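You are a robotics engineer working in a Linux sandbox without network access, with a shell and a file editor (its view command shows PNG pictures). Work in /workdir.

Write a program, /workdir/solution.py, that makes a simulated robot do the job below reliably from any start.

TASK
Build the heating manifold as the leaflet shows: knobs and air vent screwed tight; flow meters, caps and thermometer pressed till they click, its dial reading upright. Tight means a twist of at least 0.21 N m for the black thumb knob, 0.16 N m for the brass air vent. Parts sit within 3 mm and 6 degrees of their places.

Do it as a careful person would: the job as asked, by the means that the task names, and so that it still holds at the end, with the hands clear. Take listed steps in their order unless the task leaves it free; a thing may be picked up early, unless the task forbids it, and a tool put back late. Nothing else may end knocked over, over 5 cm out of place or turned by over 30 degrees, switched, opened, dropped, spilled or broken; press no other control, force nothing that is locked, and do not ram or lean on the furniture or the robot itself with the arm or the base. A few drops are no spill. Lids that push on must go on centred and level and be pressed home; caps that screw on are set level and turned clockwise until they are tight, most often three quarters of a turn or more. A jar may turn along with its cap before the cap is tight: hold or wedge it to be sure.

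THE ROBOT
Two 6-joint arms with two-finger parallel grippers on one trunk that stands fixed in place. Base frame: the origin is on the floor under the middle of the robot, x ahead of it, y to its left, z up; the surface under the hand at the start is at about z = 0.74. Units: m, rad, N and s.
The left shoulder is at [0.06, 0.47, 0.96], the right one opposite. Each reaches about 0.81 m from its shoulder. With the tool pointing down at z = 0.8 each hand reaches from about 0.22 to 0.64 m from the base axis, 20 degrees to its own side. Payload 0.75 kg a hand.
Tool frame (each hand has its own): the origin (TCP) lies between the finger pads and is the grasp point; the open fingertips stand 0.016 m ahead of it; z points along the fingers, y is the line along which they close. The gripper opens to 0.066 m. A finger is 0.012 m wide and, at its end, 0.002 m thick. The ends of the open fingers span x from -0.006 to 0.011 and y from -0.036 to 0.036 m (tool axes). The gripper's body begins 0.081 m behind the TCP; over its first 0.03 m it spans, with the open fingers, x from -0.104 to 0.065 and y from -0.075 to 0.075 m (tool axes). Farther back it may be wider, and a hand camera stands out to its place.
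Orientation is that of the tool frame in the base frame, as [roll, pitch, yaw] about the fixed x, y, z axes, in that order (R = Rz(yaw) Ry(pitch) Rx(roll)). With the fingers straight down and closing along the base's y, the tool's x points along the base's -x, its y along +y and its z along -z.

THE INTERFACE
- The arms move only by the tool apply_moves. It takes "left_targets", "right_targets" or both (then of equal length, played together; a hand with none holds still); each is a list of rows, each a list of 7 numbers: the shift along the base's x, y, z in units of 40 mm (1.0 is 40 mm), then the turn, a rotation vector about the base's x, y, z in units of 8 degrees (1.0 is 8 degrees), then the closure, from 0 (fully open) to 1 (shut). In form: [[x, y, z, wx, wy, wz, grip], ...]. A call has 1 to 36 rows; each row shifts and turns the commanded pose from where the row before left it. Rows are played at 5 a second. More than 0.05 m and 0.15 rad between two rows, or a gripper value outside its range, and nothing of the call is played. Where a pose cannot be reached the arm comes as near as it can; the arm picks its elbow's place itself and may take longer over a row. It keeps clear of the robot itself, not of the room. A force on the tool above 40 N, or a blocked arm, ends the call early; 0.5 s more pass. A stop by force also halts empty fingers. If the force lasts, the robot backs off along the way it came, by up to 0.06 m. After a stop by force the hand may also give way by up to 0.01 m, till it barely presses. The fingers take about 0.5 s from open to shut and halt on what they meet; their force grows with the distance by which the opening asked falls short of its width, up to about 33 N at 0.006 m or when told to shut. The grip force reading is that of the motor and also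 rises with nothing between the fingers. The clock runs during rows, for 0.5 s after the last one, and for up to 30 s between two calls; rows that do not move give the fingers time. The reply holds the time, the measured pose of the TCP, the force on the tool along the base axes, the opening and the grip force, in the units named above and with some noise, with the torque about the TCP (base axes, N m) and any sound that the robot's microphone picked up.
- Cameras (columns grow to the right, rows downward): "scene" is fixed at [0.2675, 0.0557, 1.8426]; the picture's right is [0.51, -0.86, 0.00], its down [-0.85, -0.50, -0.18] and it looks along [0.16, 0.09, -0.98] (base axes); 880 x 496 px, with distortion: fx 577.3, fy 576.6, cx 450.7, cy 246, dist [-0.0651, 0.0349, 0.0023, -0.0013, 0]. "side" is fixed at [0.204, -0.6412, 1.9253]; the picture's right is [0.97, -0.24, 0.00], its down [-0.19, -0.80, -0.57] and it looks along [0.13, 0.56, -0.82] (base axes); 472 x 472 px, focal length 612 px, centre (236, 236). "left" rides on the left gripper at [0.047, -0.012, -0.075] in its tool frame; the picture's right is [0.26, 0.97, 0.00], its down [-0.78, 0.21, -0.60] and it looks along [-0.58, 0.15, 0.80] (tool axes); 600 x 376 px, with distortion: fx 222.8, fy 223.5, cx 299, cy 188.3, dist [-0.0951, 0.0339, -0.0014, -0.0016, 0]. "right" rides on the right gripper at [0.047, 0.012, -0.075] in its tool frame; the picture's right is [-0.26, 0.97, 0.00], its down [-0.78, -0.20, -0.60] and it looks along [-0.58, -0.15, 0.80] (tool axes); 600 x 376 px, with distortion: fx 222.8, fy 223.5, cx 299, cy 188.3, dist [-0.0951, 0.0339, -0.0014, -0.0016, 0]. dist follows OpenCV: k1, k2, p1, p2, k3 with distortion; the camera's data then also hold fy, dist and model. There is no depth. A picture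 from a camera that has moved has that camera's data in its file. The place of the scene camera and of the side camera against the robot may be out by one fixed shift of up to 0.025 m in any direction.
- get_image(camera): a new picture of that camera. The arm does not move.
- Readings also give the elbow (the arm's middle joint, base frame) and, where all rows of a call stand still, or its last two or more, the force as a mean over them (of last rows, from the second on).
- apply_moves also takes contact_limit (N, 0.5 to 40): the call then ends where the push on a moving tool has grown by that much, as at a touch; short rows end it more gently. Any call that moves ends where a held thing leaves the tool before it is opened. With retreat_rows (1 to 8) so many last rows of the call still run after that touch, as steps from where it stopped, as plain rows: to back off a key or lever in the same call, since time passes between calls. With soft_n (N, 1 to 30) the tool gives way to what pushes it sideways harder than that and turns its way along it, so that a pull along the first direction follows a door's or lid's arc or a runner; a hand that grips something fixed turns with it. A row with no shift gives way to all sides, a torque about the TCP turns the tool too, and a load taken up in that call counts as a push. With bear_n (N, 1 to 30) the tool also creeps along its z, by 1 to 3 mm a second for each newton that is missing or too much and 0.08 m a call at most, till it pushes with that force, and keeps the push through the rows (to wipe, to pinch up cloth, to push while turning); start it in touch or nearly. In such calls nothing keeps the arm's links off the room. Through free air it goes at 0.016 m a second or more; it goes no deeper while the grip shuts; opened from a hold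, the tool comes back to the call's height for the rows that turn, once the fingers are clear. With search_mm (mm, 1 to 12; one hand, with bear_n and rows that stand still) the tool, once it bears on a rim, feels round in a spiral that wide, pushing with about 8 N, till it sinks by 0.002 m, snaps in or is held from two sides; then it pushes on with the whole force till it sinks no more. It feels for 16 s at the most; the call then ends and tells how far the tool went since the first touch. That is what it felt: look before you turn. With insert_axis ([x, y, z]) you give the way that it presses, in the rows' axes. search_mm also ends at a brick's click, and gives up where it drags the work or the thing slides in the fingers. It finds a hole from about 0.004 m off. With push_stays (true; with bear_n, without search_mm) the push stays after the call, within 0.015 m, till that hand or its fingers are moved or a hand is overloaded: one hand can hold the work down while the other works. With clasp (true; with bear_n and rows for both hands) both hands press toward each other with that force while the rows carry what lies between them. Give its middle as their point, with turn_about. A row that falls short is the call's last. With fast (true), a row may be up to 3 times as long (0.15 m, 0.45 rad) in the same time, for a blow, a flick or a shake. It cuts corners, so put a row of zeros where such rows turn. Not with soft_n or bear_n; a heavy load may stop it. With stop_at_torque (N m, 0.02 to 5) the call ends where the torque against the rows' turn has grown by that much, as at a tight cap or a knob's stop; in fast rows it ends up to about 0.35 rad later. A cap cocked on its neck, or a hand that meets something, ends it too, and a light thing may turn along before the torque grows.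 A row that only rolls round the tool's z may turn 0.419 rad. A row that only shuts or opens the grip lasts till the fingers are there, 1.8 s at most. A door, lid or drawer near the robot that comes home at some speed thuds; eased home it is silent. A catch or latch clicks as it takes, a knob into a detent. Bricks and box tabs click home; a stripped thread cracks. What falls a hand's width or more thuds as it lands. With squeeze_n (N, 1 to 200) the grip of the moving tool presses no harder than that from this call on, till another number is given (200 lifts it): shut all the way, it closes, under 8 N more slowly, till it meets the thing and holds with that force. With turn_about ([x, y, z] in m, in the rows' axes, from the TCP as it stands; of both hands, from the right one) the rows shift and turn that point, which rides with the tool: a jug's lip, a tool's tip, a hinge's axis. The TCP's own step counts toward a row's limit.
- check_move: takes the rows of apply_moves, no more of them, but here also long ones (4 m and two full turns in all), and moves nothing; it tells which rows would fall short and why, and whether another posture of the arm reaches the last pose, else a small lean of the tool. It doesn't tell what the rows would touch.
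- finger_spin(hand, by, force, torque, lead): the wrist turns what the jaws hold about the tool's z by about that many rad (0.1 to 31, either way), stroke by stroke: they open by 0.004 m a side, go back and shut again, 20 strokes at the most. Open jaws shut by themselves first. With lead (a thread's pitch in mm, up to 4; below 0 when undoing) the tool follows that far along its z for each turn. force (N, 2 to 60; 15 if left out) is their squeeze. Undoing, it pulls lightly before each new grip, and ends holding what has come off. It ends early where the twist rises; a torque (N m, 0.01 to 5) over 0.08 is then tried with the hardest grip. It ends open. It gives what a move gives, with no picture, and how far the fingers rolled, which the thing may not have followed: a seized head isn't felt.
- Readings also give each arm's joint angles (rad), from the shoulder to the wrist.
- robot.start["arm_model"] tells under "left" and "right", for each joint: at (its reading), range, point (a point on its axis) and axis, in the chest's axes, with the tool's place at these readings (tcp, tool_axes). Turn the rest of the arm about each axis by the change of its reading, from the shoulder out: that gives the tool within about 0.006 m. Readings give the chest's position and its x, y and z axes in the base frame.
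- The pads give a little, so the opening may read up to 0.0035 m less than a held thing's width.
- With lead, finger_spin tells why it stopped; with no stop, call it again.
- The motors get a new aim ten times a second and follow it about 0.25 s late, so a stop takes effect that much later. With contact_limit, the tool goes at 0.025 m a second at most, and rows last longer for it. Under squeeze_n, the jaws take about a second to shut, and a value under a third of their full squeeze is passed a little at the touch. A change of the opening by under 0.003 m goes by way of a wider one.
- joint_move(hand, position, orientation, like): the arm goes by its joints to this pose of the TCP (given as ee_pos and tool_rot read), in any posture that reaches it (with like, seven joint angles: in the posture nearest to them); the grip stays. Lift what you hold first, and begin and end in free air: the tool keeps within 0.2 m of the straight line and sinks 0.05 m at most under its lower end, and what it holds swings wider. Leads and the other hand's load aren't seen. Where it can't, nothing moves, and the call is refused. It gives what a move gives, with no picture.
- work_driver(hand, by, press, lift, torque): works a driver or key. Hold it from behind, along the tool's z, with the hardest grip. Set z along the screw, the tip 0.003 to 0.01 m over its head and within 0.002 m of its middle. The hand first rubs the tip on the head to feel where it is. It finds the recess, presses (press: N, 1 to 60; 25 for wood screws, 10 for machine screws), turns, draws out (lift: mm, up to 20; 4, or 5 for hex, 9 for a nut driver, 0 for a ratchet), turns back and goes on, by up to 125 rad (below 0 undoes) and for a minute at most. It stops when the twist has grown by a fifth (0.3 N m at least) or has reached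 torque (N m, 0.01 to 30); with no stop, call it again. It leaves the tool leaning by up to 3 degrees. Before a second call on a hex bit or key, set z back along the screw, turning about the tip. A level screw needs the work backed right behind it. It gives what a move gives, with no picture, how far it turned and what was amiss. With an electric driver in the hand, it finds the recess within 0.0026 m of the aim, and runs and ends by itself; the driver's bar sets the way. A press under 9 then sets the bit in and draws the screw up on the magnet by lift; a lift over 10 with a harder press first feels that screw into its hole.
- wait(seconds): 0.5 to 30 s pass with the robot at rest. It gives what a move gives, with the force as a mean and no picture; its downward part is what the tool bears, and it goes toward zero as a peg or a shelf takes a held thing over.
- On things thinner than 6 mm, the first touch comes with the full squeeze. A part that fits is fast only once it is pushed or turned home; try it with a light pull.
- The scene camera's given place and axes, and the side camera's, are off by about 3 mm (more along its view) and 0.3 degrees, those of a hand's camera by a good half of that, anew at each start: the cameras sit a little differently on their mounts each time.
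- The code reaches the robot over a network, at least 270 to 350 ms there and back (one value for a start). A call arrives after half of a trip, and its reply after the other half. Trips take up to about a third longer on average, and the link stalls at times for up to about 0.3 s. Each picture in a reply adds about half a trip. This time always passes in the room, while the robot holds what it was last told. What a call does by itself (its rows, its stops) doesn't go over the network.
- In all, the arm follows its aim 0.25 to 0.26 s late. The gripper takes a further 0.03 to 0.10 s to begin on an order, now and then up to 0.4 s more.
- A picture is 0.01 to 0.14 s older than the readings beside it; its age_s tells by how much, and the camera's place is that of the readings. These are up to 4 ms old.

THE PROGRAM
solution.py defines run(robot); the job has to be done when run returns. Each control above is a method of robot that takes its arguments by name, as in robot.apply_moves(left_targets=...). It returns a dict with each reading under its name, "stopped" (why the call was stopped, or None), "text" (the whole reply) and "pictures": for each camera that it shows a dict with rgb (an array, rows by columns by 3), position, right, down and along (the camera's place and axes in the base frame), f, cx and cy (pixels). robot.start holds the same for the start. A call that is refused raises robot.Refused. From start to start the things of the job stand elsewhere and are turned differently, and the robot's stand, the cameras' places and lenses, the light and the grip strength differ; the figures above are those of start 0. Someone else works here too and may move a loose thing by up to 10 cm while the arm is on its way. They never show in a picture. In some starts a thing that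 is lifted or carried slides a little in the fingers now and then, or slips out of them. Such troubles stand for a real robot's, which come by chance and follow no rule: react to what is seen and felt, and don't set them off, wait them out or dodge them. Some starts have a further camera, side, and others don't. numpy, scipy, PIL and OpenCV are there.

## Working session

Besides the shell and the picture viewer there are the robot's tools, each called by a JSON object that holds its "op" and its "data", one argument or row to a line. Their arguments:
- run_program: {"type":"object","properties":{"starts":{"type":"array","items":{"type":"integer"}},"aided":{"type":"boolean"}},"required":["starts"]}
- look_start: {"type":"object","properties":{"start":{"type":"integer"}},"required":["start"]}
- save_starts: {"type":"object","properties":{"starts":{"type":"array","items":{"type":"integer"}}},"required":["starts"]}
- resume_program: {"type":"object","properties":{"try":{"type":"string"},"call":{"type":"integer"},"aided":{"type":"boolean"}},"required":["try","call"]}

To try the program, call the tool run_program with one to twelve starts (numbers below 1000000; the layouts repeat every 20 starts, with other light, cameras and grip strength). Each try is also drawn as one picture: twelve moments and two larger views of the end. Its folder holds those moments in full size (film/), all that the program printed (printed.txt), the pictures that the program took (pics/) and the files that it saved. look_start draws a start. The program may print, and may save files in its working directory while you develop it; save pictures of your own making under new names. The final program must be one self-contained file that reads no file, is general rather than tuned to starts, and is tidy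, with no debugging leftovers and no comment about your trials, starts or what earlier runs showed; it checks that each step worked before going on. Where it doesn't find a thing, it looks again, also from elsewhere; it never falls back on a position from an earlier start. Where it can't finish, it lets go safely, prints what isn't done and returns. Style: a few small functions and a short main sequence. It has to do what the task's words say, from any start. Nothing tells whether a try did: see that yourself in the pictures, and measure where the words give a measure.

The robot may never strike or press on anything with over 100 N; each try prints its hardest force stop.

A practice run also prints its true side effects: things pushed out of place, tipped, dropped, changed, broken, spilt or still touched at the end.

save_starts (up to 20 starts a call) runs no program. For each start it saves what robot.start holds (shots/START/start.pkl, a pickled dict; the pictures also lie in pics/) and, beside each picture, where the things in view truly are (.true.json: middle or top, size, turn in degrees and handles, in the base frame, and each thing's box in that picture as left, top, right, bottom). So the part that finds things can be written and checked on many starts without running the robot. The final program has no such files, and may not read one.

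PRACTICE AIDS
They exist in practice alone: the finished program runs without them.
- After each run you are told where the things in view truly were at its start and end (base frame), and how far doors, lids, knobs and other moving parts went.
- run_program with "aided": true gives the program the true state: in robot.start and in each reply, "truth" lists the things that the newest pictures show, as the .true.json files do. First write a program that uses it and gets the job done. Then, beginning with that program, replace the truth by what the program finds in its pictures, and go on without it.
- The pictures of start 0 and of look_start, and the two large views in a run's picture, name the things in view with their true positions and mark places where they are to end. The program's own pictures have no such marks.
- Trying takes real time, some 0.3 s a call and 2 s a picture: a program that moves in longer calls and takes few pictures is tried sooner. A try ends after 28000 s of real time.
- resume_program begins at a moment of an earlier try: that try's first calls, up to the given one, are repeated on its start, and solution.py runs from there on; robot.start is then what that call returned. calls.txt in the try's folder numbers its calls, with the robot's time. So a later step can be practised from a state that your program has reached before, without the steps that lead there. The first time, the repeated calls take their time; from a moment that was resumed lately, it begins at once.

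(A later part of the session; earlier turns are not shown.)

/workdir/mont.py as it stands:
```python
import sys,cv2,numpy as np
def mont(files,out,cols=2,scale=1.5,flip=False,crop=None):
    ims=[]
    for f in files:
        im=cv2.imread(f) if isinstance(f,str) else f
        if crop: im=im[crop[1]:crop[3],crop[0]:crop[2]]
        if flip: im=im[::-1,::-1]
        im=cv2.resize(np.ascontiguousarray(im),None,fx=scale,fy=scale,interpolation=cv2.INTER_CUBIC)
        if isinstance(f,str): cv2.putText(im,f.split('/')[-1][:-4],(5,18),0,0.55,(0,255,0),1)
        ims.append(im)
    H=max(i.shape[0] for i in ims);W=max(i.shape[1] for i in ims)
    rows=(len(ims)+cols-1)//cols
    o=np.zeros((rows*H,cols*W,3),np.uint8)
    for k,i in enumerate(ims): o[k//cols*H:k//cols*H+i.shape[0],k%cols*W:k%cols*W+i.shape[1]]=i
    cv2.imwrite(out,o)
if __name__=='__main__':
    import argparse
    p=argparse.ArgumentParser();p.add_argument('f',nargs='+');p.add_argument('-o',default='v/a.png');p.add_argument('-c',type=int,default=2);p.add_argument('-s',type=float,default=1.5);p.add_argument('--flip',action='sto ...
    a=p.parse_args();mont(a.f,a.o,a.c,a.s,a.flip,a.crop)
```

View /workdir/start0/pics/000_scene.png

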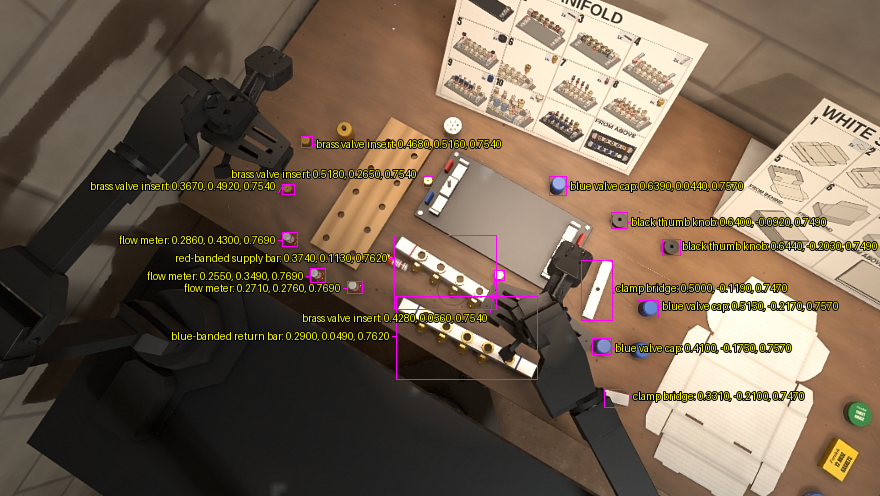

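```bash
cd /workdir && cat explib2.py; cat exp_019.py; cat t_find.py t_show.py; ls runs | tail -20
```

```text
PAD=np.array([3.5,0,8])*MM
def grasp(point,heading,tilt):
    T=np.eye(4);T[:3,:3]=about(2,heading*DEG)@about(1,np.pi-tilt*DEG);T[:3,3]=np.array(point)*MM-T[:3,:3]@PAD;return T
def radial(a,T): return np.degrees(np.arctan2(*(T[:3,3]-a.shoulder)[1::-1]))
def travel(a,goal,z=0.95):
    up=raised(a.tool,max(0,z-a.tool[2,3]));g=raised(goal,max(0,z-goal[2,3]))
    for T in(up,g):
        while a.joints_for(T)[2]<0.55: T[:2,3]-=0.005*unit((T[:3,3]-a.shoulder)[:2])
    a.slide(up,still=0);a.follow(np.r_[a.swing(a.joints_for(g)),a.joints_for(straight(g,goal))])
    print('  travel miss',st(difference(goal,a.tool)),a.joints.round(2))
def settle(a,goal,point=PAD,**k):
    n=a.robot.n;ok=a.settle(goal,point,**k);print('  settle',ok,a.robot.n-n,st(a.miss(goal,point)))
def calibrate(a,PL,save=False):
    aim=apply(PL,(0,-a.side*0.03,0));h0=radial(a,pose(aim))
    for dh,z,t,d in [(0,160,15,130),(35,130,5,140),(-35,130,25,150)]:
        h=h0+dh;G=grasp((aim[0]*1000-d*np.cos(h*DEG),aim[1]*1000-d*np.sin(h*DEG),740+z),h,t)
        while a.joints_for(G)[2]<0.7: G[:2,3]-=0.005*unit((G[:3,3]-a.shoulder)[:2])
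        travel(a,G,0.90);v=a.look();a.find_fingers(a.picture);v=a.view()
        f=Fit(v,PLATE,PL,a.vagueness(a.joints,PL[:3,3]));print('cal',round(f.score,2),round(f.share,2),st(difference(f.place,PL)))
        if f.score>0.4: a.learn(a.joints,PL,f)
        if save: shot('cal',v,[(PLATE,f.place)])
def locate(a,kind,T,pr,tag='',occl=()):
    v=a.look();v.occluders+=list(occl);f=Fit(v,MODELS[kind],T,pr);print('fit',kind,round(f.score,2),round(f.share,2),mm(f.place),st(difference(f.place,T)));shot(tag+kind,v,[(MODELS[kind],f.place)]);return f.place
def inhand(a,kind,held,wide=1):
    v=a.look();R=a.tool[:3,:3];P=np.zeros((6,6));P[:3,:3]=P[3:,3:]=R
    T=a.tool@held;Lv=lever(T[:3,3]-apply(a.tool,PAD))
    pr=Lv@P@np.diag(np.square([2*MM,.7*MM,2*MM,2*DEG,4*DEG,2*DEG]))@P.T@Lv.T*wide**2
    f=Fit(v,MODELS[kind],T,pr);print('inhand',kind,round(f.score,2),round(f.share,2),mm(f.place),st(difference(f.place,T)),'w',a.opening);shot('held '+kind,v,[(MODELS[kind],f.place)])
    return inverse(a.tool)@f.place,v
def force(a): return np.round(a.reply.get(a.name+'_mean force',a.reply[a.name+'_ft_force']),1),a.reply[a.name+'_moment']
def pick(a,kind,T,G,width,pr=None,**kw):
  for attempt in range(3):
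    a.payload=0;travel(a,raised(T@G,0.06));T2=cheat(a,kind,T)
    if np.linalg.norm(T2[:3,3]-T[:3,3])>0.008: print('MOVED',mm(T2));T=T2;travel(a,raised(T@G,0.06))
    T=locate(a,kind,T,spread(4,1.5,.4,2 if kind[-3:] in('bar','dge') else 0) if pr is None else pr)
    a.creep(raised(T@G,0.04),PAD);a.creep(raised(T@G,0.01),PAD);print('  down',st(a.miss(raised(T@G,0.01),PAD)))
    T=locate(a,kind,T,spread(1.5,1,.3,.5),'at ');settle(a,T@G,across=0.8)
    a.set_fingers(width+8);a.set_fingers(0,**kw);print('  shut %.1f'%a.opening,a.reply[a.name+'_grip_force'],force(a))
    assert abs(a.opening-width)<5,'empty'
    held=inverse(a.tool)@T;a.payload=6*(kind[-3:]=='bar');g=raised(a.tool,0.06);a.slide(g,0.012,still=3);print('  lift',st(difference(g,a.tool)),'%.1f'%a.opening,force(a))
    if abs(a.opening-width)<5: return inhand(a,kind,held)[0]
    a.set_fingers(66)
def truth_of(a,name):
    for t in a.reply.get('truth',[]):
        if name in t['name']: print('   truth',t)
def keep(name,*arms,**more): pickle.dump(([{k:v for k,v in a.__dict__.items() if k not in('robot','picture','reply')} for a in arms],more),open(name,'wb'))
def revive(robot,path):
    ds,more=pickle.load(open(path,'rb'));out=[]
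    for d in ds:
        a=Arm.__new__(Arm);a.__dict__.update(d);a.robot=robot;a.note(robot.start);out.append(a)
    return (*out,more)
def offer(a,kind,held,goal,hover,ref,refT,z=0.9,occl=()):
    travel(a,raised(goal,hover+0.03)@inverse(held),z);a.creep(raised(goal,hover+0.015)@inverse(held),held[:3,3]);g=goal
    for it in range(2):
        held,v=inhand(a,kind,held);v.occluders+=[(MODELS[kind],a.tool@held),*occl]
        P=a.vagueness(a.joints,refT[:3,3])+spread(.3,.3,0,.05);f=Fit(v,ref,refT,P);d=difference(f.place,refT);chi=d@np.linalg.solve(P,d)
        if chi<20: g=f.place@inverse(refT)@goal
        print('ref',round(f.score,2),round(f.share,2),'chi %.0f'%chi,st(difference(g,goal)));shot('ref',v,[(ref,f.place)])
        G=raised(g,hover+0.006*(1-it))@inverse(held)
        if it: settle(a,G,held[:3,3])
        else: a.creep(G,held[:3,3]);print('  creep',st(a.miss(G,held[:3,3])))
    return held,g
def lower(a,held,goal,dzs):
    for dz in dzs:
        a.creep(raised(goal,dz*MM)@inverse(held),held[:3,3],0.005,still=3);print('lower',dz,st(difference(a.tool@held,goal)),force(a))
def arc(a,centre,h0,h1,tilt,dz=0,pace=7):
    n=int(abs(h1-h0)/pace)+1
    return a.joints_for(np.array([grasp(centre*1000+(0,0,dz*s),h0+(h1-h0)*s,tilt) for s in eased(n)]))
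def padof(a): return apply(a.tool,PAD)
def heading(a): return yaw_of(a.tool@pose(turn=(0,0,-np.pi/2)))/DEG+0 if False else np.degrees(np.arctan2(-a.tool[0,1],a.tool[1,1]))
def group(*items):
    return Model([(c,apply(T,lo*MM)/MM,apply(T,up*MM)/MM) for m,T in items for c,lo,up in m.solids],3)
def insert(a,kind,held,goal,mouth,ref,refT,occl=(),z=0.9,depth=5):
    for k,off in enumerate([(0,0),(0,0),(2,0),(-1,1.7),(-1,-1.7)]):
        held,g=offer(a,kind,held,goal,(mouth+8)*MM,ref,refT,z if k==0 else (goal@inverse(held))[2,3]+mouth*MM+0.055,occl)
        g=nudged(g,np.r_[off,0,0,0,0]*MM)
        if any(off): settle(a,raised(g,(mouth+6)*MM)@inverse(held),held[:3,3])
        for dz in(mouth+3,mouth-depth):
            a.creep(raised(g,dz*MM)@inverse(held),held[:3,3],0.005,still=2);print('  sink',dz,st(difference(a.tool@held,g)),force(a))
        if difference(a.tool@held,g)[2]<(mouth-2)*MM: return held,g
    assert 0,'no insertion'
def screw(a,kind,axis,z,grip,tilt,h0,half,n,torque,width):
    for k in range(n):
        h=heading(a);c=padof(a)
        a.follow(arc(a,c,h,h0-half,tilt,-2),still=2,stop_at_torque=torque)
        print(k,'turned %.0f'%(h-heading(a)),(padof(a)*1000).round(1),force(a),'w %.1f'%a.opening)
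        a.set_fingers(width+14);c2=padof(a)
        h=heading(a);base=np.r_[axis,z+(grip+6)*MM]
        a.follow(arc(a,c2,h,h0+half,tilt,(base[2]-c2[2])*1000))
        T=locate(a,kind,pose(np.r_[axis,z]),spread(1.5,1,1,0));axis=T[:2,3];z=T[2,3]
        settle(a,grasp(T[:3,3]*1000+(0,0,grip),h0+half,tilt),across=1)
        a.set_fingers(0);assert a.opening>width-4

def cheat(a,kind,T):
    best=None
    for c in(a.name,'scene'):
      for t in a.robot.get_image(camera=c).get('truth',[]):
        if kind in t['name'] and not t.get('tilt'):
            y={'bar':t['yaw']+90,'dge':(t['yaw']-90+90-yaw_of(T)/DEG)%180-90+yaw_of(T)/DEG}.get(kind[-3:],yaw_of(T)/DEG)*DEG
            p=np.array(t['centre'][:2])+(kind[-3:]=='bar')*0.0075*np.array([np.cos(y),np.sin(y)]);d=np.linalg.norm(p-T[:2,3])
            if d<0.11 and(best is None or d<best[0]): best=d,pose((*p,T[2,3]),(0,0,y))
    return best[1] if best else T
def expA(robot,torque):
        L=Arm(robot,'left');R=Arm(robot,'right');PL=pose((0.527,0.10,0.74))
        calibrate(R,PL)
        travel(R,grasp((300,-400,1000),20,0),0.95)
        calibrate(L,PL);on=[(PLATE,np.eye(4))]
        for kind,T,x,G in(('supply bar',pose((0.3815,0.113,0.74),(0,0,-2*DEG)),37,grasp((-7.5,0,17),-90,25)),('return bar',pose((0.2975,0.049,0.74),(0,0,4*DEG)),-37,grasp((-7.5,0,17),-90,10))):
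            held=pick(L,kind,T,G,45)
            held,goal=insert(L,kind,held,PL@pose((x*MM,0,24*MM)),12,group(*on),PL,depth=8)
            lower(L,held,goal,(-4,));on.append((MODELS[kind],pose((x*MM,0,24*MM))))
            L.set_fingers(56);L.payload=0;L.slide(raised(L.tool,0.05),0.012);L.set_fingers(66)
        travel(L,grasp((300,450,1000),-20,0),1.0);REF=group(*on)
        keep('k0.pkl',L,R);print('CALL',robot.n)
        kind='bridge';T=pose((.5,-.119,.74),(0,0,8*DEG))
        held=pick(R,kind,T,grasp((0,0,13.5),0,32),20,squeeze_n=12)
        held,goal=insert(R,kind,held,PL@pose((0,-.122,.047)),22,REF,PL,depth=8)
        lower(R,held,goal,(-1,))
        R.set_fingers(36,squeeze_n=200);R.slide(raised(R.tool,0.05),0.012);R.set_fingers(66);locate(R,kind,goal,spread(2,2,1,1),'end ');occl=[(MODELS[kind],PL@pose((0,-.122,.047)))]
        kind='knob';T=pose((.644,-.203,.74));h=radial(R,T)
        held=pick(R,kind,T,grasp((0,0,15),h,38),29)
        g=PL@pose((0,-.122,.062));g=g@pose(turn=(0,0,(radial(R,g)-h+20)*DEG))
        held,goal=insert(R,kind,held,g,14,REF,PL,occl,depth=7)
        lower(R,held,goal,(3,));keep('k2.pkl',L,R,held=held,goal=goal);print('CALL',robot.n)
        T=R.tool@inhand(R,kind,held)[0]
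        screw2(R,kind,pose(T[:3,3]),15,38,50,30,torque,28.5)
def barpose(L,kind,T):
    T=cheat(L,kind,T);p=apply(T,(0,0.0,0));h=radial(L,T)
    travel(L,grasp((p[0]*1000-70*np.cos(h*DEG),p[1]*1000-70*np.sin(h*DEG),860),h,10),0.9)
    return locate(L,kind,T,spread(4,1.5,.4,2))
def bring(L,kind,T,z,width,barkind,B,y,seat,mouth,tilt,tilt0=None,occl=(),**kw):
    h=radial(L,T);held=pick(L,kind,T,grasp((0,0,z),h,tilt),width,**kw)
    g=B@pose((0,y*MM,seat*MM));g[:3,:3]=about(2,(radial(L,g)-h)*DEG)
    return offer(L,kind,held,g,(mouth+7)*MM,MODELS[barkind],B,0.9,occl)
def away(L,kind,g,width):
    L.set_fingers(width+14);L.slide(raised(L.tool,0.05),0.012);L.set_fingers(66);locate(L,kind,g,spread(1.5,4,1,0),'end ')
def state(L,held,g,tag): print(tag,st(difference(L.tool@held,g)),force(L),'w %.1f'%L.opening)
GIVE=np.array([4,4.5,4,4,4,4])*1e-3
def press(a,held,g,levels=(8,14,20,26)):
    q=a.joints.copy();T,ax,pt=a.chain(q);tau=-np.cross(ax,T[:3,3]-pt)[:,2];last=T
    for F in levels:
        nxt=a.chain(q+GIVE*tau*F)[0];d=difference(nxt,last);last=nxt
        a.play_rows([d/3]*3+[np.zeros(6)]*2);state(a,held,g,'press %d'%F)
        if 'snap' in a.reply['text'] or a.reply['stopped']: break
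    ok='snap' in a.reply['text']
    if not a.reply['stopped']: a.play_rows([difference(T,last)/3]*3)
    state(a,held,g,'eased');return ok
def screw2(a,kind,T,grip,tilt,half,n,torque,width,more=2):
    h0=radial(a,T);still=np.zeros(6)
    for k in range(n):
        h=heading(a);c=padof(a);a.set_fingers(0)
        a.follow(arc(a,c,h,h0-half,tilt,0,8),still=2,**({'stop_at_torque':torque} if torque else {}))
        stop=a.reply['stopped'];print(k,'t %.0f turned %.0f'%(a.reply['clock'],h-heading(a)),(padof(a)*1000).round(1),force(a),'w %.1f'%a.opening,end=' ')
        a.set_fingers(width+14);c2=padof(a)
        h=heading(a);base=T[:3,3]+(0,0,(grip+3)*MM)
        a.follow(arc(a,c2,h,h0+half,tilt,(base[2]-c2[2])*1000,8))
        v=a.look();f=Fit(v,MODELS[kind],T,spread(1.5,1,.3,0));print('fit %.2f'%f.score,mm(f.place));T=pose(f.place[:3,3])
        if k%6==0 or stop: shot('screw',v,[(MODELS[kind],T)])
        a.settle(grasp(T[:3,3]*1000+(0,0,grip),h0+half,tilt),PAD,across=1.5,upward=3.5,tries=3)
        if stop:
            more-=1
            if more<0: break
def expB(robot):
    L=Arm(robot,'left');R=Arm(robot,'right');PL=pose((0.527,0.10,0.74))
    travel(R,grasp((300,-400,1000),20,0),0.95);calibrate(L,PL)
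    B=barpose(L,'supply bar',pose((0.3815,0.113,0.74),(0,0,-2*DEG)))
    for kind,xy,z,w,y,seat,mouth,tilt in(('flow meter',(.271,.276),29,19,84,31,13,20),('flow meter',(.255,.349),44,15,0,31,13,20),('thermometer',(.635,.283),29,35,-84,31,13,22),('insert',(.367,.492),25,18.2,42,31,13,20),('cap',(.41,-.175),28,28,42,30.5,30,20)):
      try:
        bk='supply bar';a=L
        if kind!='flow meter': bk='return bar';B=barpose(L,bk,pose((0.2975,0.049,0.74),(0,0,4*DEG)))
        if kind=='cap': travel(L,grasp((300,450,1000),-20,0),1.0);a=R;calibrate(R,PL);B=barpose(R,bk,B)
        held,g=bring(a,kind,pose((*xy,.74)),z,w,bk,B,y,seat,mouth,tilt)
        lower(a,held,g,(mouth+2,mouth-5,3)+((0,) if kind!='insert' else ()))
        if kind!='insert': press(a,held,g)
        inhand(a,kind,held);away(a,kind,g,w)
        for t in a.reply.get('truth',[]):
            if kind in t['name'] and t['centre'][2]>.78: print('   truth',t['centre'],t['foot_top_z'],t['tilt'])
      except Exception as e: print('FAILED',repr(e));a.set_fingers(66)
def expC(robot,torque):
    L=Arm(robot,'left');R=Arm(robot,'right');PL=pose((0.527,0.10,0.74))
    travel(R,grasp((300,-400,1000),20,0),0.95);calibrate(L,PL)
    kind='supply bar';held=pick(L,kind,pose((0.3815,0.113,0.74),(0,0,-2*DEG)),grasp((-7.5,0,17),-90,25),45);B=PL@pose((37*MM,0,24*MM))
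    held,goal=insert(L,kind,held,B,12,PLATE,PL,depth=8);lower(L,held,goal,(-4,))
    L.set_fingers(56);L.payload=0;L.slide(raised(L.tool,0.05),0.012);L.set_fingers(66)
    kind='vent';T=pose((.517,.449,.74));h=radial(L,T);held=pick(L,kind,T,grasp((0,0,48),h,42),28.4)
    g=B@pose((0,-.084,.031));g[:3,:3]=about(2,(radial(L,g)-h)*DEG)
    held,g=insert(L,kind,held,g,13,MODELS['supply bar'],B,depth=5)
    T=L.tool@inhand(L,kind,held)[0]
    screw2(L,kind,pose(T[:3,3]),48,42,40,45,torque,29)
def run(robot):
    robot=Spy(robot);f=robot.start['pictures']['scene']['f']
    try:
        if f==608.4: expB(robot)
        elif f==545.2: expC(robot,0.25)
        elif f==471.1: expC(robot,0)
        else: expA(robot,0.3 if f==577.3 else 0)
    finally: robot.save()
exec(open('dev2.py').read())
import sys
WANT=['plate','rack','supply bar','return bar','vent','thermometer']+['bridge','knob']*2+['flow meter','insert','cap']*4
for s in map(int,sys.argv[1:]):
    vs,PL,tr=tour_views(s);t=time.time();LOG.clear();F=find(vs,WANT,[],surroundings(vs[0],PL))
    off=np.r_[PL[:2,3]-[.476 if PL[0,3]<.505 else .526,.0505],0]
    print('start',s,len(F),'of',len(WANT),'%.0f s'%(time.time()-t))
    TT=true_things(tr);err=[]
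    for k,T,tilt,c in TT:
        c=c+off
        d=min((np.linalg.norm(((f.place[:3,3] if "bar" in k else f.middle)-c)[:2]) for f in F if f.kind==k),default=1)*1000;err.append(d)
        if d>7: print('  MISSED',k,c.round(3),tilt,'%.0f'%d)
    print('  err',np.round(err).astype(int))
    fmt=lambda f:'%s%s %.2f(%.2f %.2f %.2f)'%(f.kind[:6],'/%d'%f.lean if f.lean else '',f.score,f.like,f.edges,f.colours)
    print('  low ok:',*[fmt(f) for f in sorted(F,key=lambda f:f.score)[:4]])
    R=sorted([f for f in LOG if f not in F and f.score],key=lambda f:-f.score)
    print('  free rej:',*[fmt(f)+str(f.middle[:2].round(2)) for f in R if not any(f.clashes(o) for o in F if o.kind not in('plate','rack'))][:3])
    M=[]
    for o in F:
        r=[f for f in R if f.clashes(o) and (f.kind!=o.kind or abs(f.place[2,2]-o.place[2,2])>.3) and o.kind not in('plate','rack')]
        if r: M.append((o.score-r[0].score,fmt(o)+' vs '+fmt(r[0])))
    print('  rivals:',*[m[1] for m in sorted(M)[:3]],sep=' | ')
    pickle.dump([(f.kind,f.place,f.score) for f in F],open(f'v/found{s}.pkl','wb'))
exec(open('dev2.py').read())
from mont import mont
import sys
ims=[]
for s in map(int,sys.argv[1:]):
    vs,PL,tr=tour_views(s);fo=surroundings(vs[0],PL)
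    pts=level(20);o=cv2.remap(vs[0].picture['rgb'],np.float32(vs[0].project(pts)),None,cv2.INTER_CUBIC)[...,::-1].copy()
    o[fo&~(cv2.erode(fo.astype(np.uint8),None)>0)]=(0,0,255)
    for k,T,sc in pickle.load(open(f'v/found{s}.pkl','rb')):
        m=(MODELS[k].paint(GRID.shape[:2],on_grid,T)!=NOTHING).astype(np.uint8);o[(cv2.dilate(m,None,iterations=2)-cv2.dilate(m,None))>0]=(0,255,0)
    ims.append(o[::-1,::-1])
    c=layer(vs,18);col=np.array([(255,0,0),(0,0,255),(0,200,255),(0,0,0),(255,60,255),(0,200,0),(0,0,0)],float)
    ims.append(np.clip(c@col,0,255).astype(np.uint8)[::-1,::-1])
mont(ims,'v/a.png',2,1.3)
018_start0
018_start20
018_start40
018_start60
018_start80
019_start0
019_start20
019_start40
019_start60
019_start80
020_start101
020_start102
020_start103
020_start105
020_start107
020_start110
020_start111
020_start112
020_start113
020_start116
```

```bash
cd /workdir && df -h . /tmp | cat; du -sh runs; ls runs/020_start101 runs/020_start101/pics | head -40; head -20 runs/020_start101/calls.txt; cat runs/020_start101/pics/001_scene.json | head -c 900; du -sh runs/019_start0 runs/019_start0/*| tail -8; ls runs/019_start0/pics | wc -l
```

```text
Filesystem      Size  Used Avail Use% Mounted on
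/dev/vda        252G  3.2G   78G   4% /
/dev/vda        252G  3.2G   78G   4% /
1.6G	runs
runs/020_start101:
calls.txt
film
film.png
log.pkl
pics
printed.txt
solution.py

runs/020_start101/pics:
000_left.json
000_left.png
000_right.json
000_right.png
000_scene.json
000_scene.png
000_side.json
000_side.png
007_scene.json
007_scene.png
008_side.json
008_side.png
012_left.json
012_left.png
016_left.json
016_left.png
019_left.json
019_left.png
023_left.json
023_left.png
028_left.json
028_left.png
031_left.json
031_left.png
039_right.json
039_right.png
042_right.json
042_right.png
046_right.json
046_right.png
1 1.3 s apply_moves
2 5.8 s apply_moves
3 6.8 s apply_moves
4 12.5 s apply_moves
5 12.9 s get_image
6 13.4 s get_image
7 14.7 s apply_moves
8 21.8 s apply_moves
9 22.2 s get_image
10 23.4 s apply_moves
11 27.1 s apply_moves
12 27.5 s get_image
13 28.8 s apply_moves
14 32.0 s apply_moves
15 32.4 s get_image
16 33.6 s apply_moves
17 37.3 s apply_moves
18 37.7 s get_image
19 39.0 s apply_moves
20 44.5 s apply_moves
75M	runs/019_start0
130cat: runs/020_start101/pics/001_scene.json: No such file or directory
```

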